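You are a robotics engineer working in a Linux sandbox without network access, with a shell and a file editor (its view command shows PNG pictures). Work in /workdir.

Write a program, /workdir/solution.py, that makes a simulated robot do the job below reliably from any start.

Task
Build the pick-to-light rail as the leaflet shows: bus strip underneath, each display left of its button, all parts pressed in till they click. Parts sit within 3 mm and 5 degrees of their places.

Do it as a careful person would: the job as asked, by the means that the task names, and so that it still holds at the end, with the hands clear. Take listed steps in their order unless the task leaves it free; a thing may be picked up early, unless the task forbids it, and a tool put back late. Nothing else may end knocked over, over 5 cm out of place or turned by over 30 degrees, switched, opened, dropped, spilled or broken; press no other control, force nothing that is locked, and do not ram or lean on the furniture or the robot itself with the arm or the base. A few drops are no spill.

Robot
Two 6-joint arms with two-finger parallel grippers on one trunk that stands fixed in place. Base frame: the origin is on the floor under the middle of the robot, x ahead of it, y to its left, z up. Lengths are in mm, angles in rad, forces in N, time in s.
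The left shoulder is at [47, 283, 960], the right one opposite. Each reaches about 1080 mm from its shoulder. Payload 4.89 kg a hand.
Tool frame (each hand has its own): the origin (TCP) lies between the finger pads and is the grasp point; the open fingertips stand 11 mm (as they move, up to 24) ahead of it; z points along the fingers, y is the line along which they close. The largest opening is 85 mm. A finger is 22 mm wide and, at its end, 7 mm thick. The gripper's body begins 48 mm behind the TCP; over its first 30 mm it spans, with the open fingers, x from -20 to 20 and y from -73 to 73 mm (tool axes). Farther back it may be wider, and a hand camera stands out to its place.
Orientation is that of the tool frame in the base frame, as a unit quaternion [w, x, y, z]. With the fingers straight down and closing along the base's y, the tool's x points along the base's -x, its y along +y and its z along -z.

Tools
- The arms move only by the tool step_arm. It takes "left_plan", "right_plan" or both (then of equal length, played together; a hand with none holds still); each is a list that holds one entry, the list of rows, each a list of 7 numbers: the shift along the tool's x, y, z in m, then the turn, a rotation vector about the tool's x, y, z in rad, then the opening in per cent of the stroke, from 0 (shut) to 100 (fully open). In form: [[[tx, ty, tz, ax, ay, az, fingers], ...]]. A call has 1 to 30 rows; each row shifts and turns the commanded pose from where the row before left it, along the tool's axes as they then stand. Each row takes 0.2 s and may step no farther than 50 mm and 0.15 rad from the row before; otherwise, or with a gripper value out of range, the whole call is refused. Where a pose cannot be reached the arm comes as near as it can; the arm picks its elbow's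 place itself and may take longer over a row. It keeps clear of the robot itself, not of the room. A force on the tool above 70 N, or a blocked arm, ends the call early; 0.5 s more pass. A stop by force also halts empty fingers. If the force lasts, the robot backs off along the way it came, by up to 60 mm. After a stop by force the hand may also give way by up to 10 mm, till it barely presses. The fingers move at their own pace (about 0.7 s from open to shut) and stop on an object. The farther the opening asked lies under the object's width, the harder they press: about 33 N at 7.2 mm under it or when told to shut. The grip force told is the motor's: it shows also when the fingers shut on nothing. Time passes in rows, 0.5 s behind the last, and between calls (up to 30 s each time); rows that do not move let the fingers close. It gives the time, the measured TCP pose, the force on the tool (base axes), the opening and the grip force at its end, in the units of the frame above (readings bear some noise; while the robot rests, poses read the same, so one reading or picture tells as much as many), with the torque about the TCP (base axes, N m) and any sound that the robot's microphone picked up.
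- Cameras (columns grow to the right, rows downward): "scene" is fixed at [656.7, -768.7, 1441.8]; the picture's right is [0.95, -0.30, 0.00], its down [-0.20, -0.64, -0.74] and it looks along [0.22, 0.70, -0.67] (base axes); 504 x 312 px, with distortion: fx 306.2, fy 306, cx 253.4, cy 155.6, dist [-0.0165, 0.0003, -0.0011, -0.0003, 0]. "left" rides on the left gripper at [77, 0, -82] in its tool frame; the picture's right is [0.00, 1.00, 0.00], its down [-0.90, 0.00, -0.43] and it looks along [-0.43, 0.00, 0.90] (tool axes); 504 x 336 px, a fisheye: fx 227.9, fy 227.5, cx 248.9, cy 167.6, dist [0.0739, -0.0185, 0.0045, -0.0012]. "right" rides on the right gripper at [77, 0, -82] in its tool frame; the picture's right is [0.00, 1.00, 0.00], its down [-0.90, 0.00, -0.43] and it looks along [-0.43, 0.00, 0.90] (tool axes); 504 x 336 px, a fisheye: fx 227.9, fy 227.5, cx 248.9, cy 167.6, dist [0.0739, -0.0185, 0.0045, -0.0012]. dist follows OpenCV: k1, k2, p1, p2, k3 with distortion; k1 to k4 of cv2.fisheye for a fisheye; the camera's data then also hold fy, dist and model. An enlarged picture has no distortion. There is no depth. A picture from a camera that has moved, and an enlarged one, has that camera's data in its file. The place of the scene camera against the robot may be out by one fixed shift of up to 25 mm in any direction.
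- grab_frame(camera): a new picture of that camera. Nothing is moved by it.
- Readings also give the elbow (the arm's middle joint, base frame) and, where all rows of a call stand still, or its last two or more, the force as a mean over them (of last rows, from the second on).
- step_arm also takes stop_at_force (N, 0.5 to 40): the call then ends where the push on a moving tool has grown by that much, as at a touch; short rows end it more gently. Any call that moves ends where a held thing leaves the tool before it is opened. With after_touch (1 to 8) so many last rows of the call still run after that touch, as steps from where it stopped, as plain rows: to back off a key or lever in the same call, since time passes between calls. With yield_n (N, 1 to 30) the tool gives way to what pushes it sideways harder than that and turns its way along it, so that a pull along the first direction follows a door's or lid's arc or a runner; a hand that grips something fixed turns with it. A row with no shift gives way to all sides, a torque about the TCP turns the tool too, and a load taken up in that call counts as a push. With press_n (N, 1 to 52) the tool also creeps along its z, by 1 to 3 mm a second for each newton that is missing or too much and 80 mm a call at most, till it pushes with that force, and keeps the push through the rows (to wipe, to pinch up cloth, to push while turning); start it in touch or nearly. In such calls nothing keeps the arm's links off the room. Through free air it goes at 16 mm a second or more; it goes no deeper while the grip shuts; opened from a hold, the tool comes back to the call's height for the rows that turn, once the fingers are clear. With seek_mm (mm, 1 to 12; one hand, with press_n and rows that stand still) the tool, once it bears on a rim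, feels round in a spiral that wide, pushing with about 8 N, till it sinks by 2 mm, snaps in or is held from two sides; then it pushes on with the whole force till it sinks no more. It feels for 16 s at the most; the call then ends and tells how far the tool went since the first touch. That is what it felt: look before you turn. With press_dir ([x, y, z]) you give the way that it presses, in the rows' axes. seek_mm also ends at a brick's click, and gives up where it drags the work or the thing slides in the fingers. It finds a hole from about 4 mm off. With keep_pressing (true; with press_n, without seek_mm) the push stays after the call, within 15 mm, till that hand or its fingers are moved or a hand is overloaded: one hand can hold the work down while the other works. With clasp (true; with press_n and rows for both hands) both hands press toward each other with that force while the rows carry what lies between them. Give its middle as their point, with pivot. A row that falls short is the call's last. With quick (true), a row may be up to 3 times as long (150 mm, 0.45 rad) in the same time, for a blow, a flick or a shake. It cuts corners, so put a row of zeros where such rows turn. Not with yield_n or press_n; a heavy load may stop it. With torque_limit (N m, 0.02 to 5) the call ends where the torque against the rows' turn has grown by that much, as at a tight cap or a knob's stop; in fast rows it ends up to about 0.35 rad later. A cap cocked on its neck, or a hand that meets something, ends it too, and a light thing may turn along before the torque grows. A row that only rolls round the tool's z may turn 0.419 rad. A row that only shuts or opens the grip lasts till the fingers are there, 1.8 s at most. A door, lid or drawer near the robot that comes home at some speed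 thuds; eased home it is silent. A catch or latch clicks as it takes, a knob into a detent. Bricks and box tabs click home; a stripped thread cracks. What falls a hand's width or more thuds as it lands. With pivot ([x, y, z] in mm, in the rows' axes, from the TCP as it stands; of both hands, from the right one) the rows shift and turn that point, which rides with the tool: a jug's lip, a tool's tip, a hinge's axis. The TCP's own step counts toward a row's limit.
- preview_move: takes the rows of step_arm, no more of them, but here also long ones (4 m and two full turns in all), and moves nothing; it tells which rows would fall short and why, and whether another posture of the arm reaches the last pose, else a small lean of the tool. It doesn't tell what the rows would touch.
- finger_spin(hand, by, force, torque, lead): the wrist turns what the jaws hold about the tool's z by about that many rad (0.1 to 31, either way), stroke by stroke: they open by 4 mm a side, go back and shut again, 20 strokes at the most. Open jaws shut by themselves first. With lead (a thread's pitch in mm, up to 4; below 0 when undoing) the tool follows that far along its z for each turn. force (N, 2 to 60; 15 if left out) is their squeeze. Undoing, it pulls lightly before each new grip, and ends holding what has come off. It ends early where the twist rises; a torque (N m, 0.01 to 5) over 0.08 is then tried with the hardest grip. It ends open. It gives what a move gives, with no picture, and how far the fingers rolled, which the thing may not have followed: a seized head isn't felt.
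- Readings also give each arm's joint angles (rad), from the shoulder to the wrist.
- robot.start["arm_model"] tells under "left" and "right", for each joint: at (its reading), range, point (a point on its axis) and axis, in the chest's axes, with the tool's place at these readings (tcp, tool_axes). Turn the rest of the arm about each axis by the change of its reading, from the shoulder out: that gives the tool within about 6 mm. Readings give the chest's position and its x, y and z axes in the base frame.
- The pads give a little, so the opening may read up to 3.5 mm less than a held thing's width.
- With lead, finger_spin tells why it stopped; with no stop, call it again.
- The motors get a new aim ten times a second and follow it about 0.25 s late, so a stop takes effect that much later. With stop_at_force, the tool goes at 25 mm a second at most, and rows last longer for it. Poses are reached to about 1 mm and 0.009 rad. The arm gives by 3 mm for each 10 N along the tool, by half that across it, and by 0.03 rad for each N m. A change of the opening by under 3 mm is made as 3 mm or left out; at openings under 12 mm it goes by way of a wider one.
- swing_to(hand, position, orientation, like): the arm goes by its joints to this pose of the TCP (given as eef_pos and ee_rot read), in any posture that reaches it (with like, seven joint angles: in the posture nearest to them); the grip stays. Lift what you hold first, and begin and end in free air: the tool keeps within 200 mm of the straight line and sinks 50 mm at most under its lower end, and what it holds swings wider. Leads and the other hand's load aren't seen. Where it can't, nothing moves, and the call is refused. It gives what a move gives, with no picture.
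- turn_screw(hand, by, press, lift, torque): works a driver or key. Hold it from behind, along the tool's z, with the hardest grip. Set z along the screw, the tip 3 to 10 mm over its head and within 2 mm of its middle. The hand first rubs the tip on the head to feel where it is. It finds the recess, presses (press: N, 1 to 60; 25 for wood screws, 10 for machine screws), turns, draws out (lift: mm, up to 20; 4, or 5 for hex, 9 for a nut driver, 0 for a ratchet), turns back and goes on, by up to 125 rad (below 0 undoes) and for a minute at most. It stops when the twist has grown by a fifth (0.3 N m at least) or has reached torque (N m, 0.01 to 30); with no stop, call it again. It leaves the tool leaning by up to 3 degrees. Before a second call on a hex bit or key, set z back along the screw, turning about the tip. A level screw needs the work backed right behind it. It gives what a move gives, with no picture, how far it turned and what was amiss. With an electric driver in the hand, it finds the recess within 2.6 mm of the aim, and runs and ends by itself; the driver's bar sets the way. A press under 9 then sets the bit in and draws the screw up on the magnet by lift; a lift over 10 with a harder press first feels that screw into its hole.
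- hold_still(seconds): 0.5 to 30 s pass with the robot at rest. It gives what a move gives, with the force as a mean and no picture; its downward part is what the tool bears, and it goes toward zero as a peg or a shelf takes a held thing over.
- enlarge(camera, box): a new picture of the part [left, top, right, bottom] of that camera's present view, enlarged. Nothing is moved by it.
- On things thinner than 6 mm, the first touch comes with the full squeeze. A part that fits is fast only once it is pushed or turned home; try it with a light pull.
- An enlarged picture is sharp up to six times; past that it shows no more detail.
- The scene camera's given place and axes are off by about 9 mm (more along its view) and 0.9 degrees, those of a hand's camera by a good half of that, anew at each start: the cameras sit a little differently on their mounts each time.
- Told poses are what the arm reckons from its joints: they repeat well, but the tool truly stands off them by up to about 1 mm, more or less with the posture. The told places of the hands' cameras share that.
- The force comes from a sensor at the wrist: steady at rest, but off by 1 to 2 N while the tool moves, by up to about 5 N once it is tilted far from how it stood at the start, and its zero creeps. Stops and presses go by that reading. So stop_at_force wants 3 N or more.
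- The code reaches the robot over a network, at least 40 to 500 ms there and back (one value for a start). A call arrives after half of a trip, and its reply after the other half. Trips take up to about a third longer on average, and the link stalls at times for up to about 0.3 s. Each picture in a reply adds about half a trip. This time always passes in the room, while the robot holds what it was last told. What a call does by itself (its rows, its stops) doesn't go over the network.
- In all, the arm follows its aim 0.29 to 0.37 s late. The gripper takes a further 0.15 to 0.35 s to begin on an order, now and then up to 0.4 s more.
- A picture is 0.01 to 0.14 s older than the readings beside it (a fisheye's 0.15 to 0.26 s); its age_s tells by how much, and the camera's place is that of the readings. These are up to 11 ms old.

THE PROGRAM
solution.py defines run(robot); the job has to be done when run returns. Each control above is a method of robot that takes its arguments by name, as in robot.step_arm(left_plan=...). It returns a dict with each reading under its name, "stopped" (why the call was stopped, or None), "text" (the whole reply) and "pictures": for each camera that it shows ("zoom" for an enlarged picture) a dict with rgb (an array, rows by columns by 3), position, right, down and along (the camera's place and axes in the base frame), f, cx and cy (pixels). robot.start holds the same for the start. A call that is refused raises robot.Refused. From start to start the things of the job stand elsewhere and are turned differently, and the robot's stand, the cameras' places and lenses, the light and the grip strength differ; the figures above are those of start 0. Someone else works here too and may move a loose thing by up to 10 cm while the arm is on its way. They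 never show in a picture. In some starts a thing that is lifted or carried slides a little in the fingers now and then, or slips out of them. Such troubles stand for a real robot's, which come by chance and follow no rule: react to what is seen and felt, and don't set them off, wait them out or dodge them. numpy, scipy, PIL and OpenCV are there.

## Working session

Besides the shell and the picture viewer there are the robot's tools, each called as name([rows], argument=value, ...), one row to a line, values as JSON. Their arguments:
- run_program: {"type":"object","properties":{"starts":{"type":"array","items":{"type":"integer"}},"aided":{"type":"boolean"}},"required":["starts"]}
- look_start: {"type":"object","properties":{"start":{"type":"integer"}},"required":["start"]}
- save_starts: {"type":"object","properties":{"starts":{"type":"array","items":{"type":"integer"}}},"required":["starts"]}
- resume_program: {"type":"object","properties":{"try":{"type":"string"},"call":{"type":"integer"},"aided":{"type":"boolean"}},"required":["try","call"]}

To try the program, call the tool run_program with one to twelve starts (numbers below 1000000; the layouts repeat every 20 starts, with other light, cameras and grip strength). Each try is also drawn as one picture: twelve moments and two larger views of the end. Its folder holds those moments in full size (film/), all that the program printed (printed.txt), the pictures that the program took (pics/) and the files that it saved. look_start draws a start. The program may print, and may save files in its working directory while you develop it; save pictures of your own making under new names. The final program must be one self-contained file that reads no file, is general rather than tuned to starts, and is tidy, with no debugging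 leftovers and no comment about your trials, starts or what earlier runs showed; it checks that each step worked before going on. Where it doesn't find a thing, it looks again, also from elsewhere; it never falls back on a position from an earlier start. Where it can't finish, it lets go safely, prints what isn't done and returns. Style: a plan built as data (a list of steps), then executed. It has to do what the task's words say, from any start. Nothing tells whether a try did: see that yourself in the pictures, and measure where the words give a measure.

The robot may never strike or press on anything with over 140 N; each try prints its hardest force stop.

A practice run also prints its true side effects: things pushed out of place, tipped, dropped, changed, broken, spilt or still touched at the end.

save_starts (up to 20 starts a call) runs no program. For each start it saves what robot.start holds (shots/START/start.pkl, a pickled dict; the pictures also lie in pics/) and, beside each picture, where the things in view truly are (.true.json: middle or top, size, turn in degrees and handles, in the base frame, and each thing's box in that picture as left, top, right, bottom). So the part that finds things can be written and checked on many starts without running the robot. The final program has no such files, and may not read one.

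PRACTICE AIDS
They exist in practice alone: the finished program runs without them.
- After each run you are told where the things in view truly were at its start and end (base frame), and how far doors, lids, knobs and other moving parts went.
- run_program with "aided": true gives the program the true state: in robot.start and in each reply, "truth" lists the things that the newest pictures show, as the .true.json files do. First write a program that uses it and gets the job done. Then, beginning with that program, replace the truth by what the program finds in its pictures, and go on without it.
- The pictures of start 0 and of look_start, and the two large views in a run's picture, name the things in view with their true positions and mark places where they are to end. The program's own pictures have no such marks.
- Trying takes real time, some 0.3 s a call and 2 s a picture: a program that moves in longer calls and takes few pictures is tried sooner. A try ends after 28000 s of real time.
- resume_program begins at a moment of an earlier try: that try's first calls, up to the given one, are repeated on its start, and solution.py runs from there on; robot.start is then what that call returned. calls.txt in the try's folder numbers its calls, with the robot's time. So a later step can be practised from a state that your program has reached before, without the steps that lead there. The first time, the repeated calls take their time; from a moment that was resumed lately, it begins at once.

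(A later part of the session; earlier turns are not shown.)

View /workdir/w/x.png

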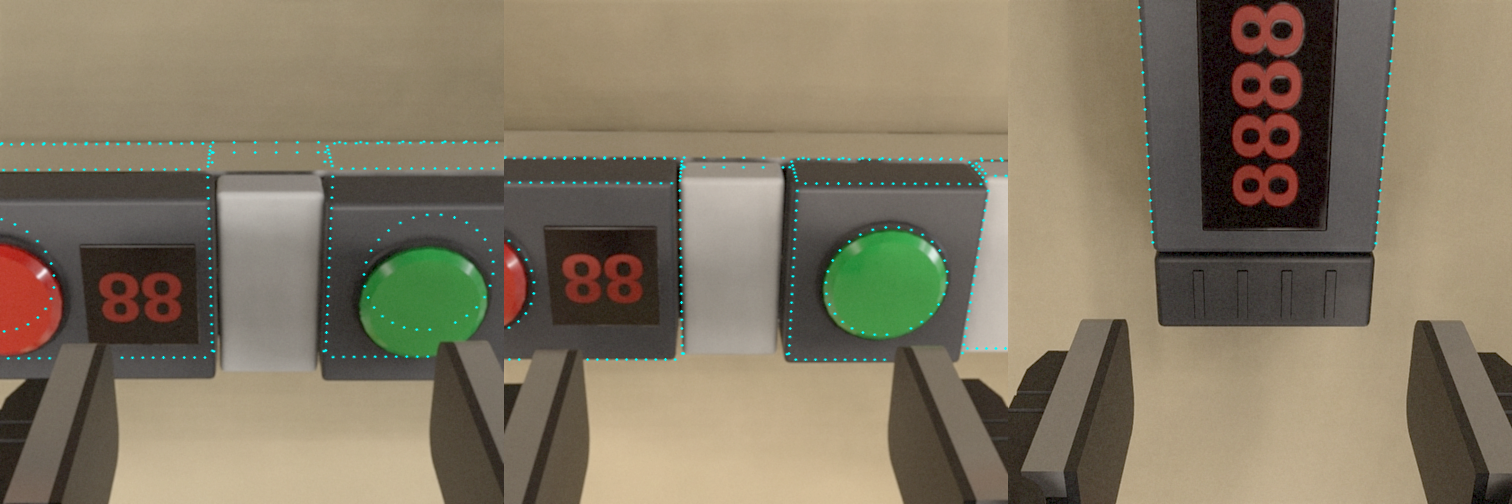

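```bash
cd /workdir; wc -l w/vis.py w/shapes.py w/arm.py w/rec.py w/find.py w/plan.py w/job.py; cat w/build.sh; cat w/vis.py
```

```text
  350 w/vis.py
  127 w/shapes.py
  125 w/arm.py
   48 w/rec.py
  194 w/find.py
  246 w/plan.py
  341 w/job.py
 1431 total
#!/bin/bash
cd /workdir/w
if [ "$1" = final ]; then cat vis.py shapes.py arm.py find.py plan.py job.py | grep -v '#dev' > ../solution.py
else cat vis.py shapes.py arm.py rec.py find.py plan.py job.py $1 > ../solution.py; fi
python -m py_compile ../solution.py && wc -l ../solution.py; rm -rf ../__pycache__
import contextlib
import copy
import functools
import itertools
from dataclasses import dataclass

import cv2
import numpy as np
from scipy.ndimage import gaussian_filter1d, maximum_filter1d
from scipy.spatial.transform import Rotation

X, Y, Z = np.eye(3)
TABLE = 740.0


# ---------------------------------------------------------------- poses

def pose(position=(0, 0, 0), axes=np.eye(3)):
    T = np.eye(4)
    T[:3, :3], T[:3, 3] = axes, position
    return T


def shift(x=0.0, y=0.0, z=0.0):
    return pose((x, y, z))


def turn(axis, degrees):
    return pose(axes=cv2.Rodrigues(np.radians(degrees) * axis)[0])


def twist(v):
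    """Pose from a shift (mm) and a rotation vector (degrees)."""
    return pose(v[:3], cv2.Rodrigues(np.radians(v[3:6]))[0])


def untwist(T):
    return np.r_[T[:3, 3], Rotation.from_matrix(T[:3, :3]).as_rotvec(degrees=True)]


def inv(T):
    return pose(-T[:3, :3].T @ T[:3, 3], T[:3, :3].T)


def apply(T, points):
    return np.asarray(points, float) @ T[:3, :3].T + T[:3, 3]


def unit(v):
    return v / (np.linalg.norm(v, axis=-1, keepdims=True) + 1e-12)


def heading(v):
    return np.degrees(np.arctan2(v[1], v[0]))


# ---------------------------------------------------------------- shapes

def box(xs, ys, zs):
    return np.sort(np.array([xs, ys, zs], float), axis=1).T


def grown(b, by):
    return b + np.outer((-1, 1), by)


def corners(b):
    return np.array(list(itertools.product(*b.T)))


def surface(b, spacing):
    points = np.array(list(itertools.product(*[np.linspace(low, high, int((high - low) / spacing) + 2) for low, high in b.T])))
    return points[((points == b[0]) | (points == b[1])).any(1)]


def box_edges(b, radius=0.0, skip=()):
    """Edges (start, end, face normal, face normal, rounding, dark inside) of a box, but for those of some faces."""
    edges = []
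    for k, (si, sj) in itertools.product(range(3), itertools.product((0, 1), repeat=2)):
        i, j = [n for n in range(3) if n != k]
        normals = np.eye(3)[i] * (2 * si - 1), np.eye(3)[j] * (2 * sj - 1)
        if not any(n @ s > 0.5 for n in normals for s in skip):
            ends = b.copy()
            ends[:, i], ends[:, j] = b[si, i], b[sj, j]
            edges.append((*ends, *normals, radius, False))
    return edges


def line(start, end, n1=Z, n2=None, radius=0.0, dark=False):
    return np.array(start, float), np.array(end, float), unit(n1), unit(n1 if n2 is None else n2), radius, dark


def circle(middle, radius):
    spokes = [turn(Z, angle)[:3, :3] for angle in range(0, 360, 12)]
    return [line(middle + R @ (radius, -1, 0), middle + R @ (radius, 1, 0)) for R in spokes]


class Shape:
    """Boxes that hide what lies behind them, and points along the edges that a camera can find."""
    COLUMNS = "points", "tangents", "n1", "n2", "radius", "dark"

    def __init__(self, boxes, edges, spacing=2.0):
        self.boxes = boxes
        rows = []
        for a, b, n1, n2, radius, dark in edges:
            length = np.linalg.norm(b - a)
            count = int(max(length - 3.5, 0) / max(spacing, length / 120)) + 1
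            for s in np.linspace(1.75, length - 1.75, count) if count > 1 else [length / 2]:
                rows.append([*(a + (b - a) * s / length), *unit(b - a), *n1, *n2, radius, dark])
        self.points, self.tangents, self.n1, self.n2, self.radius, self.dark = np.split(np.array(rows), [3, 6, 9, 12, 13], axis=1)

    @classmethod
    def joined(cls, pieces):
        """One shape from (shape, pose) pieces that are shifted but not turned."""
        whole = cls.__new__(cls)
        whole.boxes = [b + T[:3, 3] for shape, T in pieces for b in shape.boxes]
        whole.points = np.vstack([apply(T, shape.points) for shape, T in pieces])
        for name in cls.COLUMNS[1:]:
            setattr(whole, name, np.vstack([getattr(shape, name) for shape, _ in pieces]))
        return whole

    def crosswise(self):
        """The same shape without its edges along x."""
        part = copy.copy(self)
        for name in self.COLUMNS:
            setattr(part, name, getattr(self, name)[np.abs(self.tangents[:, 0]) < 0.8])
        return part

    def outline(self, T, eye, blockers=()):
        """Edge points that are seen from the eye, their directions and their darker sides, in the shape's frame."""
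        local_eye = apply(inv(T), eye)
        sight = unit(local_eye - self.points)
        front1, front2 = (sight * self.n1).sum(1) > 0.03, (sight * self.n2).sum(1) > 0.03
        marked = (self.radius[:, 0] > 0) | ((self.n1 * self.n2).sum(1) > 0.99)
        seen = np.where(marked, front1 | front2, front1 ^ front2) & ~hidden(self.points, local_eye, self.boxes)
        for frame, boxes in blockers:
            local = inv(frame)
            seen &= ~hidden(apply(local @ T, self.points), apply(local, eye), boxes)
        corner = self.n1 + self.n2
        bulge = unit(np.cross(self.tangents, sight))
        bulge *= np.sign((bulge * corner).sum(1, keepdims=True))
        bulge[front1 & front2] = unit(corner)[front1 & front2]
        return (self.points + self.radius * (bulge - corner))[seen], self.tangents[seen], (-corner * self.dark)[seen]


def hidden(points, eye, boxes):
    way = eye - points
    way[np.abs(way) < 1e-6] = 1e-6
    out = np.zeros(len(points), bool)
    for low, high in boxes:
        a, b = (low - points) / way, (high - points) / way
        out |= np.maximum(a, b).min(1) > np.maximum(np.minimum(a, b).max(1), 0) + 0.001
    return out


# ---------------------------------------------------------------- fitting shapes to pictures

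# What a pixel looks like, and how well that suits each finish of a surface.
RED, GREEN, BLUE, YELLOW, BARE, DARK, PALE, SHADE, OTHER, UNSEEN = range(10)
DARK_TOP, DARK_SIDE, PALE_TOP, PALE_SIDE, WINDOW = range(4, 9)
SUITS = np.array([[2.0, -2, -2, -2, -2, -1.5, 0, -1, 0, 0],
                  [-2, 2.0, -2, -2, -2, -1.5, 0, -1, 0, 0],
                  [-2, -2, 2.0, -2, -2, -1.5, 0, -1, 0, 0],
                  [-2, -2, -2, 2.0, -2, -1.5, 0, -1, 0.5, 0],
                  [-1, -1, -1, -1, -2, 1.0, -0.5, -0.3, -0.5, 0],
                  [-1, -1, -1, -1, -1, 0.8, -0.5, 0.5, -0.5, 0],
                  [-2, -2, -2, -2, -2, -1.5, 1.0, -1.5, -0.5, 0],
                  [-1, -1, -1, -1, -0.2, 0.1, 0.4, 0.2, 0.2, 0],
                  [0.7, -1, -1, -1, -2, 1.0, 0.5, 0.5, 0.5, 0]], np.float32)


def camera_pose(picture):
    u, _, vt = np.linalg.svd(np.column_stack([picture["right"], picture["down"], picture["along"]]))
    return pose(picture["position"], u @ vt)


class View:
    """An enlarged picture and the pose of its camera (axes: right, down, along)."""

    def __init__(self, picture, tool, mount):
        self.tool, self.pose = tool, tool @ mount
        self.rgb = np.asarray(picture["rgb"], np.float32)
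        self.f, self.centre = picture["f"], np.array([picture["cx"], picture["cy"]])
        self.blockers = []

    @property
    def eye(self):
        return self.pose[:3, 3]

    def project(self, points, camera=None):
        q = apply(inv(self.pose if camera is None else camera), points)
        return self.centre + self.f * q[..., :2] / np.maximum(q[..., 2:], 1.0)

    def on_plane(self, pixels, height):
        pixels = np.asarray(pixels, float)
        rays = np.concatenate([(pixels - self.centre) / self.f, np.ones_like(pixels[..., :1])], -1) @ self.pose[:3, :3].T
        return self.eye + rays * (height - self.eye[2]) / np.minimum(rays[..., 2:], -1e-3)

    def shows(self, points, margin=4):
        uv = self.project(points)
        return np.all((uv > margin) & (uv < np.array(self.rgb.shape[1::-1]) - 1 - margin), axis=-1)

    def sample(self, pixels):
        flat = np.clip(pixels, -9, 9999).astype(np.float32).reshape(len(pixels), -1, 2)
        return cv2.remap(self.rgb, flat[..., 0], flat[..., 1], cv2.INTER_LINEAR,
                         borderMode=cv2.BORDER_REPLICATE).reshape(*pixels.shape[:-1], 3)

    def tints(self):
        """Per pixel, the logarithms of red over green, blue over green, and green."""
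        r, g, b = np.moveaxis(np.log(cv2.GaussianBlur(self.rgb, (0, 0), 1.0) + 4), 2, 0)
        return np.dstack([r - g, b - g, g])

    def classify(self, table_tint):
        """Label each pixel by its colour relative to the bare table."""
        red, blue, light = np.moveaxis(self.tints() - (*table_tint, 0), 2, 0)
        tan = (np.abs(red) < 0.07) & (np.abs(blue) < 0.12)
        light -= np.percentile(light[tan] if tan.any() else light, 60)
        bare = tan & (np.hypot(*np.gradient(light)) < 0.04) & (light > -0.8)
        light -= cv2.blur(light * bare, (141, 141)) / (cv2.blur(1.0 * bare, (141, 141)) + 0.05)
        rules = {RED: red > 0.45, GREEN: (red < -0.35) & (blue < 0.05), BLUE: blue > 0.55, YELLOW: blue < -0.5,
                 BARE: bare, DARK: (light < -0.3) & (blue > 0.13), SHADE: light < -0.3, PALE: blue > 0.15}
        self.labels = np.select(list(rules.values()), list(rules), OTHER).astype(np.uint8)
        self.labels[[0, -1]] = self.labels[:, [0, -1]] = UNSEEN
        for frame, boxes in self.blockers:
            self.cover(frame, boxes)

    def cover(self, frame, boxes):
        for b in boxes:
            hull = cv2.convexHull(np.clip(self.project(apply(frame, corners(b))), -9999, 9999).astype(np.int32))
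            cv2.fillConvexPoly(self.labels, hull, UNSEEN)

    def label_at(self, pixels):
        u, v = np.moveaxis(np.clip(pixels + 0.5, 0, np.array(self.labels.shape[::-1]) - 1).astype(np.int32), -1, 0)
        return self.labels[v, u]

    def agreement(self, shape, T, shifts=np.zeros((1, 3))):
        """Area (skin points) whose colour suits the shape at T moved by each shift, and the most there could be."""
        eye = apply(inv(T), self.eye)
        facing = (unit(eye - shape.skin[:, :3]) * shape.skin[:, 3:6]).sum(1)
        seen = (facing > 0) & ~hidden(shape.skin[:, :3], eye, shape.boxes)
        points, weight = apply(T, shape.skin[seen, :3]), facing[seen]
        finish = np.where(shape.skin[seen, 3:6] @ T[2, :3] > 0.7, *shape.skin[seen, 6:].T).astype(int)
        middle = points.mean(0)
        labels = self.label_at(self.project(points) + (self.project(middle + shifts) - self.project(middle))[:, None])
        return SUITS[finish, labels] @ weight, ((labels != UNSEEN) * SUITS[finish].max(1)) @ weight


class Scan:
    """Contrast across each visible edge point of a shape, out to `reach` mm either side."""
    STEP = 0.5

    def __init__(self, view, shape, T, reach, blockers=()):
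        points, tangents, darker = shape.outline(T, view.eye, [*blockers, *view.blockers])
        inside = view.shows(apply(T, points))
        self.view, self.points = view, points[inside]
        if not len(self.points):
            return
        world = apply(T, self.points)
        self.pixels = view.project(world)
        along = view.project(apply(T, self.points + tangents[inside])) - self.pixels
        self.normals = unit(along)[:, ::-1] * (-1, 1)
        self.scale = float(np.median(view.f / ((world - view.eye) @ view.pose[:3, 2])))
        self.reach = max(reach * self.scale, 1.5)
        half = int((self.reach + 3) / self.STEP)
        self.offsets = np.arange(-half, half + 1) * self.STEP
        grid = (self.pixels[:, None, None] + self.offsets[:, None, None] * self.normals[:, None, None]
                + np.linspace(-0.8, 0.8, 5)[:, None] * along[:, None, None])
        slope = gaussian_filter1d(view.sample(grid).mean(2), 1.8, axis=1, order=1) / self.STEP
        side = ((view.project(apply(T, self.points + darker[inside])) - self.pixels) * self.normals).sum(1, keepdims=True)
        self.contrast = np.linalg.norm(slope, axis=2) * (side * slope.sum(2) < 1e-6)

    def moved(self, T, camera=None):
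        """How far each point has moved across its edge, in pixels, with the shape at T."""
        return ((self.view.project(apply(T, self.points), camera) - self.pixels) * self.normals).sum(1)

    def strength(self):
        c = self.contrast
        crest = c >= maximum_filter1d(c, 5, axis=1)
        return crest * c ** 2 / (c ** 2 + 5.0 ** 2)

    def pick(self):
        """Take the best edge near each point."""
        c, rows = self.contrast, np.arange(len(self.points))
        merit = self.strength() * (np.abs(self.offsets) <= self.reach) * np.exp(-(self.offsets / self.reach) ** 2)
        k = np.clip(merit.argmax(1), 1, len(self.offsets) - 2)
        bend = np.minimum(c[rows, k - 1] - 2 * c[rows, k] + c[rows, k + 1], -1e-6)
        self.found = self.offsets[k] + self.STEP * np.clip((c[rows, k - 1] - c[rows, k + 1]) / (2 * bend), -1, 1)
        self.weight = np.sqrt(self.strength()[rows, k]) * (merit[rows, k] > 0.05)
        return self

    def errors(self, T, camera=None):
        return (self.moved(T, camera) - self.found) * self.weight


def scans(views, shape, T, reach, blockers=()):
    return [s for s in (Scan(v, shape, T, reach, blockers) for v in views) if len(s.points)]


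def vote(views, shape, T, spans, step, blockers=()):
    """Grid search round T for the pose whose edges meet most contrast. spans: (twist direction, range) each."""
    lever = max(np.linalg.norm(np.array(shape.boxes), axis=2).max(), 1.0)
    reach = sum(span * (np.linalg.norm(d[:3]) + np.radians(np.linalg.norm(d[3:])) * lever) for d, span in spans)
    found = scans(views, shape, T, min(reach, 25.0), blockers)
    if not found:
        return T
    rates = [np.column_stack([s.moved(T @ twist(d * 0.1)) * 10 for d, _ in spans]) for s in found]
    mm_per_unit = np.max([np.percentile(np.abs(r), 99, axis=0) / s.scale for s, r in zip(found, rates)], axis=0)
    counts = [int(min(np.ceil(span * rate / step), 20)) for (_, span), rate in zip(spans, mm_per_unit)]
    grid = np.array(list(itertools.product(*[np.arange(-n, n + 1) * span / max(n, 1)
                                             for n, (_, span) in zip(counts, spans)])), np.float32)
    score = np.zeros(len(grid))
    for s, rate in zip(found, rates):
        keep = np.arange(0, len(rate), len(rate) // 500 + 1)
        width = max(0.5 * step * s.scale / s.STEP, 1.5)
        strength = np.minimum(gaussian_filter1d(s.strength()[keep], width, axis=1) * width * 2.5, 1)
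        index = np.rint(grid @ rate[keep].T.astype(np.float32) / s.STEP).astype(np.int32) + len(s.offsets) // 2
        score += strength[np.arange(len(keep)), np.clip(index, 0, len(s.offsets) - 1)].sum(1) * len(rate) / len(keep)
    score *= 1 - 0.02 * ((grid / [span for _, span in spans]) ** 2).sum(1)
    return T @ twist(grid[score.argmax()] @ np.array([d for d, _ in spans]))


def solve(errors, spread, start=None):
    """Robust least squares for parameters that are expected within `spread` of zero."""
    x = np.zeros(len(spread)) if start is None else start.copy()
    for _ in range(4):
        e = errors(x)
        J = np.column_stack([(errors(x + 0.01 * d) - e) / 0.01 for d in np.eye(len(x))])
        w = 0.25 / (1 + (e / 0.7) ** 2)
        prior = 1 / np.square(spread)
        x -= np.linalg.solve(J.T @ (J * w[:, None]) + np.diag(prior), J.T @ (w * e) + prior * x)
    return x


def refine(views, shape, T, spread, blockers=(), reaches=(1.0, 0.6, 0.4), frame=None):
    """Fit T to the nearest edges. spread: the play (mm, degrees) along and about the axes of `frame`.
    Returns the pose and the share of the shape's visible edges that was found."""
    frame = T if frame is None else frame
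    x, spread = np.zeros(6), np.maximum(spread, 1e-4)

    def placed(v):
        return frame @ twist(v) @ inv(frame) @ T

    for reach in reaches:
        found = [s.pick() for s in scans(views, shape, placed(x), reach, blockers)]
        if not found:
            return T, 0.0
        x = solve(lambda v: np.concatenate([s.errors(placed(v)) for s in found]), spread, x)
    hits = np.concatenate([(np.abs(s.moved(placed(x)) - s.found) < max(0.25 * s.scale, 1.0)) & (s.weight > 0.35)
                           for s in found])
    return placed(x), float(hits.mean()) * min(len(hits) / 20, 1)
```

```bash
cd /workdir; cat w/shapes.py; cat w/arm.py; cat w/rec.py
```

```text
# ---------------------------------------------------------------- the kit
# Frames: x along the rail, away from the channel's arrow; z up from the underside.

WIDTH, FOOT, LEDGE, WALL = 40.0, 8.0, 10.0, 18.0
HALF_RAIL, HALF_STRIP, GROOVE_FLOOR = 245.5, 227.5, 3.0
LAYOUT = ["cap", "long display", "narrow cover", "short display", "strip", "wide cover", "button",
          "narrow cover", "short display", "wide cover", "button", "lamp", "cap"]
LENGTH = {"cap": 15, "long display": 83, "short display": 57, "button": 37, "lamp": 45,
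          "narrow cover": 20, "wide cover": 30, "strip": 29}
TOP = {"cap": 22.8, "long display": 22.8, "short display": 22.8, "button": 22.8, "lamp": 20.0,
       "narrow cover": 18.5, "wide cover": 18.5, "strip": 27.8}
KNOBS = {"long display": (BLUE, 24.9, 12, 26.5), "short display": (RED, 12.65, 12, 26.5),
         "button": (GREEN, 0, 12, 26.5), "lamp": (YELLOW, 0, 16.5, 33)}     # colour, x, radius, top
BAR, FEED = 6.15, -50.0
INSET = 0.4     # a shape's boxes lie this far inside its faces
RIBS = np.cumsum([0] + [LENGTH[kind] + 1 for kind in LAYOUT]) - 244.0
POCKETS = (RIBS[:-1] + RIBS[1:]) / 2


def channel_shape():
    boxes, edges = [], []
    slopes = [unit(np.array([2.0 * q, 0, 1.3])) for q in (-1, 1)]
    for s in (-1, 1):
        boxes += [box((-HALF_RAIL, HALF_RAIL), (18 * s, 20 * s), (0, WALL - 0.05)),
                  box((-HALF_RAIL, HALF_RAIL), (17 * s, 20 * s), (0, 16)),
                  box((-HALF_RAIL, HALF_RAIL), (7.5 * s, 20 * s), (0, LEDGE - 0.5))]
        edges += [line((-HALF_RAIL, y * s, WALL), (HALF_RAIL, y * s, WALL)) for y in (17.95, 20)]
        edges += [line((a + 2, 7.95 * s, LEDGE), (b - 2, 7.95 * s, LEDGE)) for a, b in zip(RIBS, RIBS[1:])]
        for x in RIBS:
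            boxes.append(box((x - 1.25, x + 1.25), (8 * s, 17 * s), (0, 15)))
            edges.append(line((x, 8 * s, 17), (x, 17 * s, 17), *slopes, dark=True))
            for q, slope in zip((-1, 1), slopes):
                side = x + 1.3 * q
                edges += [line((side, 8 * s, 15), (side, 17 * s, 15), q * X, slope, dark=True),
                          line((side, 8 * s, LEDGE), (side, 17 * s, LEDGE), q * X, dark=True)]
    return Shape(boxes, edges)


def skin(b, top, side):
    """Points on the faces of a box: position, normal and the finish expected there."""
    rows = []
    for k, end in itertools.product(range(3), (0, 1)):
        spans = [[b[end, n]] if n == k else np.linspace(b[0, n] + 1.8, b[1, n] - 1.8, int(np.ptp(b[:, n]) / 3.5))
                 for n in range(3)]
        normal = np.eye(3)[k] * (2 * end - 1)
        rows += [[*p, *normal, top, side] for p in itertools.product(*spans)]
    return np.array(rows)


def module_shape(kind):
    half = LENGTH[kind] / 2
    head = box((-half, half), (-WIDTH / 2, WIDTH / 2), (FOOT, TOP[kind]))
    foot = box((1 - half, half - 1), (-16.55, 16.55), (0, FOOT))
    pale = "cover" in kind
    # Light and shade on the rounded edges make a pale head look a little longer and flatter.
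    seen = head + pale * np.array([[-0.25, 0, 0.6], [0.25, 0, -0.3]])
    boxes, edges = [grown(head, -INSET), grown(foot, -INSET)], box_edges(seen, 0.8) + box_edges(foot, 0.8, skip=[Z])
    finish = (PALE_TOP, PALE_SIDE) if pale else (DARK_TOP, DARK_SIDE)
    faces = np.vstack([skin(head, *finish), skin(foot, *finish)])
    if kind in KNOBS:
        colour, middle, radius, top = KNOBS[kind]
        boxes += [box((middle - a * radius, middle + a * radius), (-b * radius, b * radius), (TOP[kind], top - drop))
                  for a, b, drop in ((0.95, 0.5, 1.2), (0.78, 0.78, 1.2), (0.5, 0.95, 1.2), (0.4, 0.4, 0))]
        edges += circle((middle, 0, top - 1.1), radius) if kind != "lamp" else []
        x, y, z = faces[:, :3].T
        knob = (z == TOP[kind]) & (np.hypot(x - middle, y) < radius + 1)
        faces[(z == TOP[kind]) & (np.abs(y) < 11) & (x < middle - radius) & ("display" in kind), 6:] = WINDOW
        faces[knob, 2], faces[knob, 6:] = top, colour
    shape = Shape(boxes, edges)
    shape.skin = faces
    return shape


def strip_shape():
    bar = box((-HALF_STRIP, HALF_STRIP), (-6.5, 6.5), (0, BAR))
    block = box((FEED - 12.5, FEED + 12.5), (-14, 14), (7.3, TOP["strip"]))
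    tracks = [line((-HALF_STRIP + 3, y, BAR), (HALF_STRIP - 3, y, BAR)) for y in (-4.25, -1.75, 1.75, 4.25)]
    shape = Shape([grown(block, -INSET), grown(bar, -INSET)], box_edges(bar, 0.8) + box_edges(block, 0.85) + tracks)
    shape.skin = skin(block, GREEN, GREEN)
    return shape


def finger_reach(opening):
    """How far the fingertips stand ahead of the grasp point."""
    return np.sqrt(55.5 ** 2 - (opening / 2 - 6.5) ** 2) - 31.3


def pad_shape(opening):
    boxes, edges = [], []
    tip, half, rounding = finger_reach(opening), 10.9, 4.7
    root = tip - 37.2
    for s in (-1, 1):
        y = s * (opening / 2 - 0.1)
        boxes.append(box((0.1 - half, half - 0.1), (y + 0.05 * s, y + 6.5 * s), (root, tip - rounding)))
        edges += [line((-half, y, root), (-half, y, tip - rounding), -s * Y),
                  line((rounding - half, y, tip), (half - rounding, y, tip), -s * Y),
                  line((half, y + s, root), (half, y + 8 * s, root), X),
                  line((half, y - 0.5 * s, tip), (half, y + 8 * s, tip), X, Z, rounding)]
        edges += [line((half, y + d * s, root), (half, y + d * s, tip - rounding), X) for d in (1.55, 6.6)]
    return Shape(boxes, edges, spacing=1.0)


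def finger_boxes(opening):
    tip, y = finger_reach(opening), opening / 2
    return [b for s in (-1, 1) for b in (box((-11.2, 11.2), (s * y, s * (y + 6.8)), (tip - 38, tip)),
                                         box((-8, 8), (s * (y + 6), s * (y + 13.8)), (tip - 45, tip - 7)),
                                         box((-17, 17), (s * (y - 2), s * (y + 33)), (-80, tip - 38)))]


@functools.cache
def hand_points(opening):
    """Points all over the hand, in the tool frame."""
    links = 63 + opening / 7
    body = [box((-20, 20), (-links, links), (-100, -48)), box((-38, 38), (-38, 38), (-290, -100)),
            box((-55, 100), (-20, 20), (-127, -83))]
    return np.vstack([surface(b, 3) for b in finger_boxes(opening)] + [surface(grown(b, 4), 9) for b in body])


@functools.cache
def body_points(kind):
    return np.vstack([surface(b, 5) for b in SHAPES[kind].boxes])


SHAPES = {kind: strip_shape() if kind == "strip" else module_shape(kind) for kind in LENGTH}
SHAPES["channel"] = channel_shape()


# ---------------------------------------------------------------- one arm

DOWN = pose(axes=np.diag([-1.0, 1.0, -1.0]))
STROKE = 85.0


def hand_pose(position, yaw=0.0, pitch=0.0):
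    """Fingers down, turned by yaw; a positive pitch raises the camera."""
    return pose(position) @ turn(Z, yaw) @ turn(Y, pitch) @ DOWN


class Arm:
    UPPER, FORE, OFFSET, WRIST, TOOL = 425.0, 392.0, 134.0, 100.0, 242.0

    def __init__(self, robot, side):
        self.robot, self.side, self.sign = robot, side, 1 if side == "left" else -1
        self.base = np.add(robot.start["chest position"], robot.start["arm_model"][side]["point"][0])
        self.lens = robot.start["pictures"][side]
        self.clicks = 0
        self.read(robot.start)
        self.aim, self.grip = self.tool, STROKE
        self.table_tint, self.calibrated = None, False
        self.told_mount = self.mount = inv(self.tool) @ camera_pose(self.lens)

    def read(self, reply):
        w, *xyz = reply[self.side + "_ee_rot"]
        self.tool = pose(reply[self.side + "_eef_pos"], Rotation.from_quat([*xyz, w]).as_matrix())
        self.opening, self.force = reply[self.side + "_opening"], np.array(reply[self.side + "_force"])
        self.stopped = reply["stopped"]
        self.clicks += sum(line.count("snap") for line in reply["text"].splitlines() if "heard" in line)
        if reply["stopped"] and 'as much as was asked' not in reply["stopped"] or "heard" in reply["text"]: log("reply", reply["stopped"], [l for l in reply["text"].splitlines() if "heard" in l])  #dev

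    def posture(self, T):
        """Stretch from shoulder to wrist (mm), the wrist's height, the arm's bearing and the last joint's angle."""
        z = T[:3, 2]
        w = T[:3, 3] - self.TOOL * z - self.base
        bearing = np.arctan2(w[1], w[0]) + self.sign * np.arcsin(min(1.0, self.OFFSET / np.hypot(w[0], w[1])))
        c, s = np.cos(bearing), np.sin(bearing)
        link = unit(np.array([-z[2] * c, -z[2] * s, z[0] * c + z[1] * s]))
        wrist = w - self.WRIST * link
        roll = np.arctan2(T[:3, 1] @ link, -T[:3, 0] @ link)
        return np.hypot(wrist[0] * c + wrist[1] * s, wrist[2]), wrist[2] + self.base[2], np.degrees(bearing), np.degrees(roll)

    def reaches(self, T, spare=8.0):
        stretch, height, _, roll = self.posture(T)
        return 300 < stretch < self.UPPER + self.FORE - spare and height > TABLE + 95 and abs(roll) < 173 - spare / 2

    def path(self, poses, step=45.0, start=None):
        """Straight lines through the poses, turning the way round that the last joint allows."""
        here, out = self.aim if start is None else start, []
        for goal in poses:
            a, b = (Rotation.from_matrix((T @ DOWN)[:3, :3]).as_euler("ZYX", degrees=True) for T in (here, goal))
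            (*_, bearing0, roll0), (*_, bearing1, roll1) = self.posture(here), self.posture(goal)
            b[0] += 360 * round((a[0] + bearing1 - bearing0 - roll1 + roll0 - b[0]) / 360)
            way = goal[:3, 3] - here[:3, 3]
            count = int(max(np.linalg.norm(way), 6.5 * np.linalg.norm(b - a)) / step) + 1
            shares = np.arange(1, count + 1)[:, None] / count
            axes = Rotation.from_euler("ZYX", a + shares * (b - a), degrees=True).as_matrix()
            out += [pose(p, R) @ DOWN for p, R in zip(here[:3, 3] + shares * way, axes)] + [goal]
            here = goal
        return out

    def follow(self, path, **options):
        """Send the poses as rows. False if the motion was stopped."""
        for first in range(0, len(path), 30):
            rows = []
            for T in path[first:first + 30]:
                step = untwist(inv(self.aim) @ T)
                rows.append([*(step[:3] / 1000).tolist(), *np.radians(step[3:]).tolist(), 100 * self.grip / STROKE])
                self.aim = T
            self.read(self.robot.step_arm(**{self.side + "_plan": [rows]}, **options))
            miss = untwist(inv(self.aim) @ self.tool)
            lost = self.stopped or "press_n" in options or np.abs(miss).max() > 3
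            self.aim = self.tool if lost else self.aim @ twist(0.4 * miss)
            if self.stopped:
                return False
        return True

    def move(self, *poses, step=45.0, **options):
        return self.follow(self.path(poses, step), **options)

    def press(self, force):
        """Push straight down, giving way sideways, then ease off."""
        down = (-self.aim[2, :3]).tolist()
        self.follow([self.aim] * 8, press_n=force, press_dir=down, yield_n=2)
        log("pressing", force, self.force, self.tool[2, 3])  #dev
        self.follow([self.aim] * 4, press_n=2, press_dir=down)

        self.grip = opening
        self.follow([self.aim] * 2)

    def look(self, points):
        """An enlarged picture that takes in the given points."""
        local = apply(inv(self.tool @ self.mount), points)
        flat = local[:, :2] / np.maximum(local[:, 2:], 1.0)
        middle, half = (flat.min(0) + flat.max(0)) / 2, max(np.ptp(flat, axis=0).max() / 2, 0.17)
        lens = self.lens
        matrix = np.array([[lens["f"], 0, lens["cx"]], [0, lens["fy"], lens["cy"]], [0, 0, 1]])
        window = middle + half * np.array([[[-1, -0.2], [1, -0.2], [-1, 0.2], [1, 0.2]]])
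        pixels = cv2.fisheye.distortPoints(window, matrix, np.asarray(lens["dist"], float))[0]
        size = np.array(lens["rgb"].shape[1::-1])
        low = np.clip(pixels.min(0), 0, size - 12)
        high = np.clip(pixels.max(0), low + 12, size)
        reply = self.robot.enlarge(camera=self.side, box=[int(round(v)) for v in (*low, *high)])
        picture = reply["pictures"]["zoom"]
        tool = pose(self.tool[:3, 3], camera_pose(picture)[:3, :3] @ self.told_mount[:3, :3].T)
        view = View(picture, tool, self.mount)
        view.blockers = [(tool, [grown(b, 0.4) for b in finger_boxes(self.opening)])]
        return view

    def calibrate(self):
        """Find where the camera really sits from a picture of the open fingers. Gives the share of edges found."""
        self.mount = self.told_mount
        view = self.look(apply(self.tool, corners(box((-11, 11), (-54, 54), (-26, 12)))))
        view.blockers = []
        pads, fits = pad_shape(self.opening), []
        for offset in itertools.product((-8, 0, 8), (-6, 6), range(-18, 19, 3)):
            T = vote([view], pads, view.tool @ shift(*offset), [(np.eye(6)[k], (5, 7, 2)[k]) for k in range(3)], 0.7)
            fits.append(refine([view], pads, T, [3, 3, 5, 0.5, 0.5, 0.5], frame=view.pose, reaches=(1.5, 0.8, 0.4)))
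        T, share = max(fits, key=lambda fit: fit[1])
        self.mount = inv(T) @ view.pose
        return share


# ---- dev recording
import pickle as _pk
_n=[0]
_look=Arm.look
def _rec_look(self,points):
    import sys
    e=self.robot.enlarge; got={}
    class P:
        def __getattr__(s,k): return getattr(rob,k)
        def enlarge(s,**kw):
            r=e(**kw); got.update(r); got['box']=kw['box']; return r
    rob=self.robot; self.robot=P()
    try: v=_look(self,points)
    finally: self.robot=rob
    f=sys._getframe(1); tag=f.f_code.co_name
    if tag.startswith('<'): tag=f.f_back.f_code.co_name
    _pk.dump(dict(pic=got['pictures']['zoom'],tool=v.tool,eef=self.tool,mount=self.mount,told=self.told_mount,side=self.side,o=self.opening,tag=tag,box=got['box'],truth=got.get('truth')),open(f'v{_n[0]:03d}.pkl','wb'))
    v.n=_n[0]; _n[0]+=1
    return v
Arm.look=_rec_look
_clock=[0]
_read=Arm.read
def _rec_read(self,reply):
    _clock[0]=reply.get('clock',0); _read(self,reply)
Arm.read=_rec_read
def _fmt(a):
    if isinstance(a,np.ndarray) and a.shape==(4,4):
        e=Rotation.from_matrix(a[:3,:3] if a[2,2]>-0.3 else (a@DOWN)[:3,:3]); 
        import warnings
        with warnings.catch_warnings():
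            warnings.simplefilter('ignore'); e=e.as_euler('ZYX',degrees=True)
        return '<%.1f %.1f %.1f|%.1f %.1f %.1f>'%(*a[:3,3],*e)
    if isinstance(a,np.ndarray): return '['+' '.join('%.2f'%x for x in a.ravel())+']'
    if isinstance(a,(float,np.floating)): return '%.2f'%a
    return str(a)
def log(*a):
    with open('log.txt','a') as f: f.write('%6.1f v%03d '%(_clock[0],_n[0]-1)+' '.join(map(_fmt,a))+'\n')
def show(view,*items):
    im=np.ascontiguousarray((255*(view.rgb/255.)**0.7).astype(np.uint8))
    for k,(shape,T) in enumerate(items):
        P=shape.outline(T,view.eye,view.blockers)[0]
        for u,v in view.project(apply(T,P)):
            if abs(u)<5000 and abs(v)<5000: cv2.circle(im,(int(u*16),int(v*16)),12,[(0,255,255),(255,0,255),(0,255,0)][k%3],-1,cv2.LINE_AA,4)
    cv2.imwrite(f'o{view.n:03d}.jpg',im[...,::-1])
def keep(view,tag,kind,T0,T):
    _pk.dump(dict(n=view.n,tag=tag,kind=kind,T0=T0,T=T,blockers=view.blockers),open(f'k{view.n:03d}{tag}.pkl','wb'))
```

```bash
cd /workdir; cat w/find.py
```

```text
# ---------------------------------------------------------------- finding things on the table

CELL = 2.0
GRID = np.stack(np.meshgrid(np.arange(560, 1160, CELL), np.arange(-720, 720, CELL), indexing="ij"), -1)
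RESTS = {"foot": np.eye(4), "end": turn(Y, -90), "other end": turn(Y, 90),
         "side": turn(X, 90), "other side": turn(X, -90), "head": turn(X, 180)}
FLAT = np.array([3.0, 3.0, 0, 0, 0, 3.0])


def cells(points):
    index = np.rint((np.asarray(points)[..., :2] - GRID[0, 0]) / CELL).astype(int)
    return tuple(np.moveaxis(np.clip(index, 0, np.array(GRID.shape[:2]) - 1), -1, 0))


def lying(kind, rest, xy, yaw):
    """Pose of a thing that rests on the table, with its middle over xy."""
    points = apply(RESTS[rest], np.vstack([corners(grown(b, INSET)) for b in SHAPES[kind].boxes]))
    x, y, _ = (points.min(0) + points.max(0)) / 2
    return shift(*xy, TABLE) @ turn(Z, yaw) @ shift(-x, -y, -points[:, 2].min()) @ RESTS[rest]


def fit_flat(views, shape, T, span, angle):
    """Fit a thing that rests on the table and is within span (mm) and angle (degrees) of T."""
    x, y, z = T[:3, :3]
    T = vote(views, shape, T, [(np.r_[x, 0, 0, 0], span), (np.r_[y, 0, 0, 0], span), (np.r_[0, 0, 0, z], angle)], 0.6)
    return refine(views, shape, T, FLAT, frame=pose(T[:3, 3]), reaches=(1.5, 1.0, 0.7))


def colour_match(views, shape, T):
    area, most = np.sum([view.agreement(shape, T) for view in views], axis=0)[:, 0]
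    return area / max(most, 20.0), area


def fit_held(view, shape, expected):
    """Pose of a held part that may have slid or turned between the pads, and the share of its edges found."""
    pads = pose(apply(expected, shape.boxes[0].mean(0)), view.tool[:3, :3])
    x, _, z = (inv(view.tool) @ expected)[:3, :3]
    fits = [refine([view], shape, expected, [1, 0.5, 1, 0.7, 0.4, 0.7], frame=pads, reaches=(1.2, 0.7, 0.4))]
    for angle, (across, down) in itertools.product((0, -4, 4, -8, 8), ((1.5, 7), (7, 9))) if fits[0][1] < 0.9 else ():
        T = pads @ shift(z=3) @ turn(Y, angle) @ inv(pads) @ expected
        T = vote([view], shape, T, [(np.r_[x, 0, 0, 0], across), (np.r_[z, 0, 0, 0], down)], 0.4)
        fits.append(refine([view], shape, T, [1, 0.5, 1, 0.7, 1.5, 0.7], frame=pads))

    def merit(fit):
        across, _, down, _, angle, _ = untwist(inv(pads) @ fit[0] @ inv(expected) @ pads)
        unlikely = 0.03 * abs(across) + max(0.02 * down, -0.06 * down) + (angle / 20) ** 2
        return fit[1] + 0.5 * colour_match([view], shape, fit[0])[0] - unlikely

    return max(fits, key=merit)


def fit_rail(views, rail, T, x):
    """Refit the rail near this place along it: its pose, and the share found of its edges, lengthwise or crosswise."""
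    voted, fits = vote(views, rail, T, [(np.r_[X, 0, 0, 0], 7), (np.r_[Y, 0, 0, 0], 7)], 0.4), []
    for along in (0, 0.8, -0.8, 1.6, -1.6, 2.4, -2.4):
        T, share = refine(views, rail, voted @ shift(along), [2, 2, 1, 0.3, 0.2, 0.5], frame=voted @ shift(x, 0, WALL))
        fits.append((T, share, refine(views, rail.crosswise(), T, np.zeros(6), reaches=[0.5])[1]))
    T, *shares = max(fits, key=lambda fit: fit[1] + fit[2])
    return T, min(shares)


def map_table(views):
    """The cells of the table top, and those of them that no view shows as bare."""
    points = np.dstack([GRID, np.full(GRID.shape[:2], TABLE + 5)])
    bare = np.any([view.label_at(view.project(points)) == BARE for view in views], axis=0).astype(np.uint8)
    _, patches, sizes, _ = cv2.connectedComponentsWithStats(cv2.erode(bare, np.ones((5, 5))), connectivity=4)
    widest = patches == 1 + sizes[1:, cv2.CC_STAT_AREA].argmax()
    top = cv2.fillConvexPoly(np.zeros_like(bare), cv2.convexHull(cv2.findNonZero(widest.astype(np.uint8))), 1)
    return top, cv2.morphologyEx(top & ~bare, cv2.MORPH_CLOSE, np.ones((2, 2)))


def find_bar(taken, length, width):
    """Middle and direction of the bar of that size that stands out best against the table."""
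    best, size = (-np.inf, None, None), 2 * (max(taken.shape) // 2) + 60
    long, wide = int(length / CELL), int(width / CELL) | 1
    for yaw in np.arange(0, 180, 1.0):
        warp = cv2.getRotationMatrix2D((taken.shape[1] / 2, taken.shape[0] / 2), 90 - yaw, 1)
        warp[:, 2] += (size - taken.shape[1]) / 2, (size - taken.shape[0]) / 2
        turned = cv2.warpAffine(taken * np.uint8(255), warp, (size, size))
        core, hem = (cv2.boxFilter(turned, cv2.CV_32F, k, normalize=False) for k in ((long, wide), (long + 16, wide + 12)))
        score = core / (long * wide) - (hem - core) / ((long + 16) * (wide + 12) - long * wide)
        _, top, _, at = cv2.minMaxLoc(score)
        if top > best[0]:
            best = top, GRID[0, 0] + CELL * (cv2.invertAffineTransform(warp) @ (*at, 1))[::-1], yaw
    return best[1:]


def fit_long(views, shape, T, angle):
    """Fit a long thing that lies level, roughly at T."""
    T = vote(views, shape, T, [(np.r_[X, 0, 0, 0], 10), (np.r_[Y, 0, 0, 0], 7), (np.r_[0, 0, 0, Z], angle)], 1.0)
    return fit_flat(views, shape, T, 2, 0.3)


def find_channel(views, taken, rail):
    """Pose of the channel and the share of its edges found. The spacing of its ribs tells which end has the arrow."""
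    xy, yaw = find_bar(taken, 2 * HALF_RAIL, WIDTH)
    fits = [fit_long(views, rail, shift(*xy, TABLE) @ turn(Z, yaw + way), 1.5) for way in (0, 180)]
    return max(fits, key=lambda fit: refine(views, rail.crosswise(), fit[0], np.zeros(6), reaches=[1.0])[1])


def find_strip(views, taken):
    """Pose of the strip, on the table or on the channel, and the share of its edges found. The search begins at its green block."""
    tops = np.dstack([GRID, np.full(GRID.shape[:2], TABLE + TOP["strip"])])
    green = np.any([view.label_at(view.project(tops)) == GREEN for view in views], axis=0).astype(np.uint8)
    _, _, sizes, middles = cv2.connectedComponentsWithStats(green)
    solid = cv2.blur(cv2.morphologyEx(taken, cv2.MORPH_CLOSE, np.ones((7, 7))).astype(np.float32), (5, 5))
    shape, bar, guesses = SHAPES["strip"], np.linspace(-HALF_STRIP * X, HALF_STRIP * X, 100), []
    for middle in middles[1:][sizes[1:, cv2.CC_STAT_AREA] > 40]:
        block = shift(*(GRID[0, 0] + CELL * middle[::-1]), TABLE)
        covers = [solid[cells(apply(block @ turn(Z, yaw) @ shift(-FEED), bar))].mean() for yaw in np.arange(0, 360, 0.5)]
        guesses.append((max(covers), block @ turn(Z, 0.5 * gaussian_filter1d(covers, 2, mode="wrap").argmax())))
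    best = np.eye(4), 0.0
    for level, (_, block), way in itertools.product((0, 4, 10, 17), sorted(guesses, key=lambda guess: -guess[0])[:2], (0, 180)):
        T, share = fit_long(views, shape, block @ turn(Z, way) @ shift(-FEED, 0, level), 3)
        if level:
            T, share = refine(views, shape, T, [2, 2, 4, 10, 2, 1], reaches=(2.5, 1.5, 1.0, 0.7))
        if share > best[1] and colour_match(views, shape, T)[0] > 0.4:
            best = T, share
        if best[1] > 0.7 and way:
            break
    return best


def recognise(views, xy, options):
    """The (kind, rest) option that best explains the pictures round xy: quality, kind and pose."""
    views = [v for v in views if v.shows([*xy, TABLE + 10], -10)]
    shifts = np.array([(x, y, 0) for x in range(-18, 19, 3) for y in range(-18, 19, 3)], float)
    guesses = []
    for kind, rest in options:
        for yaw in range(0, 180 if rest == "foot" and "display" not in kind else 360, 10):
            T = lying(kind, rest, xy, yaw)
            area = sum(view.agreement(SHAPES[kind], T, shifts)[0] for view in views)
            guesses.append((area.max(), kind, pose(shifts[area.argmax()]) @ T))
    fits = []
    for _, kind, T in sorted(guesses, key=lambda guess: -guess[0])[:10]:
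        T, share = fit_flat(views, SHAPES[kind], T, 4, 8)
        match, area = colour_match(views, SHAPES[kind], T)
        fits.append((area * share, match * share, kind, T))
    return max(fits, key=lambda fit: fit[0])[1:]


def outline_cells(T, b):
    return cv2.convexHull(np.column_stack(cells(apply(T, corners(b)))[::-1]).astype(np.int32))


def erase(taken, kind, T):
    for b in SHAPES[kind].boxes:
        cv2.fillConvexPoly(taken, outline_cells(T, grown(b, 8)), 0)


def patches_of(taken):
    """The middles of the module-sized patches of taken cells, also of those that touch something big."""
    big = cv2.dilate(cv2.morphologyEx(taken, cv2.MORPH_OPEN, np.ones((13, 65))), np.ones((7, 7)))
    depth = cv2.distanceTransform(taken & ~big, cv2.DIST_L2, 5) * CELL
    peaks = (depth >= cv2.dilate(depth, np.ones((13, 13)))) & (depth > 5)
    for peak in sorted(zip(*np.nonzero(peaks)), key=lambda cell: -depth[cell]):
        _, labels = cv2.connectedComponents((depth > 0.7 * depth[peak]).astype(np.uint8))
        patch = GRID[labels == labels[peak]]
        if np.ptp(patch, axis=0).max() < 110:
            yield patch.mean(0) if np.ptp(patch, axis=0).max() < 70 else GRID[peak]


def standing_free(taken, kind, T):
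    """The share of a ring round the thing that is not taken."""
    ring = np.zeros_like(taken)
    for margin, value in ((14, 1), (9, 0)):
        for b in SHAPES[kind].boxes:
            cv2.fillConvexPoly(ring, outline_cells(T, grown(b, margin)), value)
    return 1 - taken[ring > 0].mean()


def find_modules(views, taken, wanted, barred):
    """Recognise the wanted modules among the taken cells, and erase them. Gives (kind, pose) each.
    None of them can lie on the table in the barred cells."""
    usual = [(kind, "foot") for kind in LENGTH if kind in wanted] + [("cap", "end")] * ("cap" in wanted)
    tumbled = [(kind, rest) for kind in LENGTH for rest in RESTS if kind in wanted and (kind, rest) not in usual]
    fits, tried, rest = [], [], taken.copy()
    while (xy := next((p for p in patches_of(rest) if all(np.linalg.norm(p - q) > 14 for q in tried)), None)) is not None:
        tried.append(xy)
        fit = recognise(views, xy, usual)
        if fit[0] < 0.55 and (other := recognise(views, xy, tumbled))[0] > fit[0] + 0.08:
            fit = other
        log("found", fit[1], fit[0], fit[2], standing_free(taken, *fit[1:]))  #dev
        if fit[0] > 0.27 and standing_free(taken, *fit[1:]) > 0.5 and not barred[cells(apply(fit[2], body_points(fit[1])))].any():
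            fits.append(fit)
            erase(rest, *fit[1:])
    found = []
    for _, kind, T in sorted(fits, key=lambda fit: -fit[0]):
        if [k for k, _ in found].count(kind) < wanted.count(kind):
            found.append((kind, T))
            erase(taken, kind, T)
    return found
```

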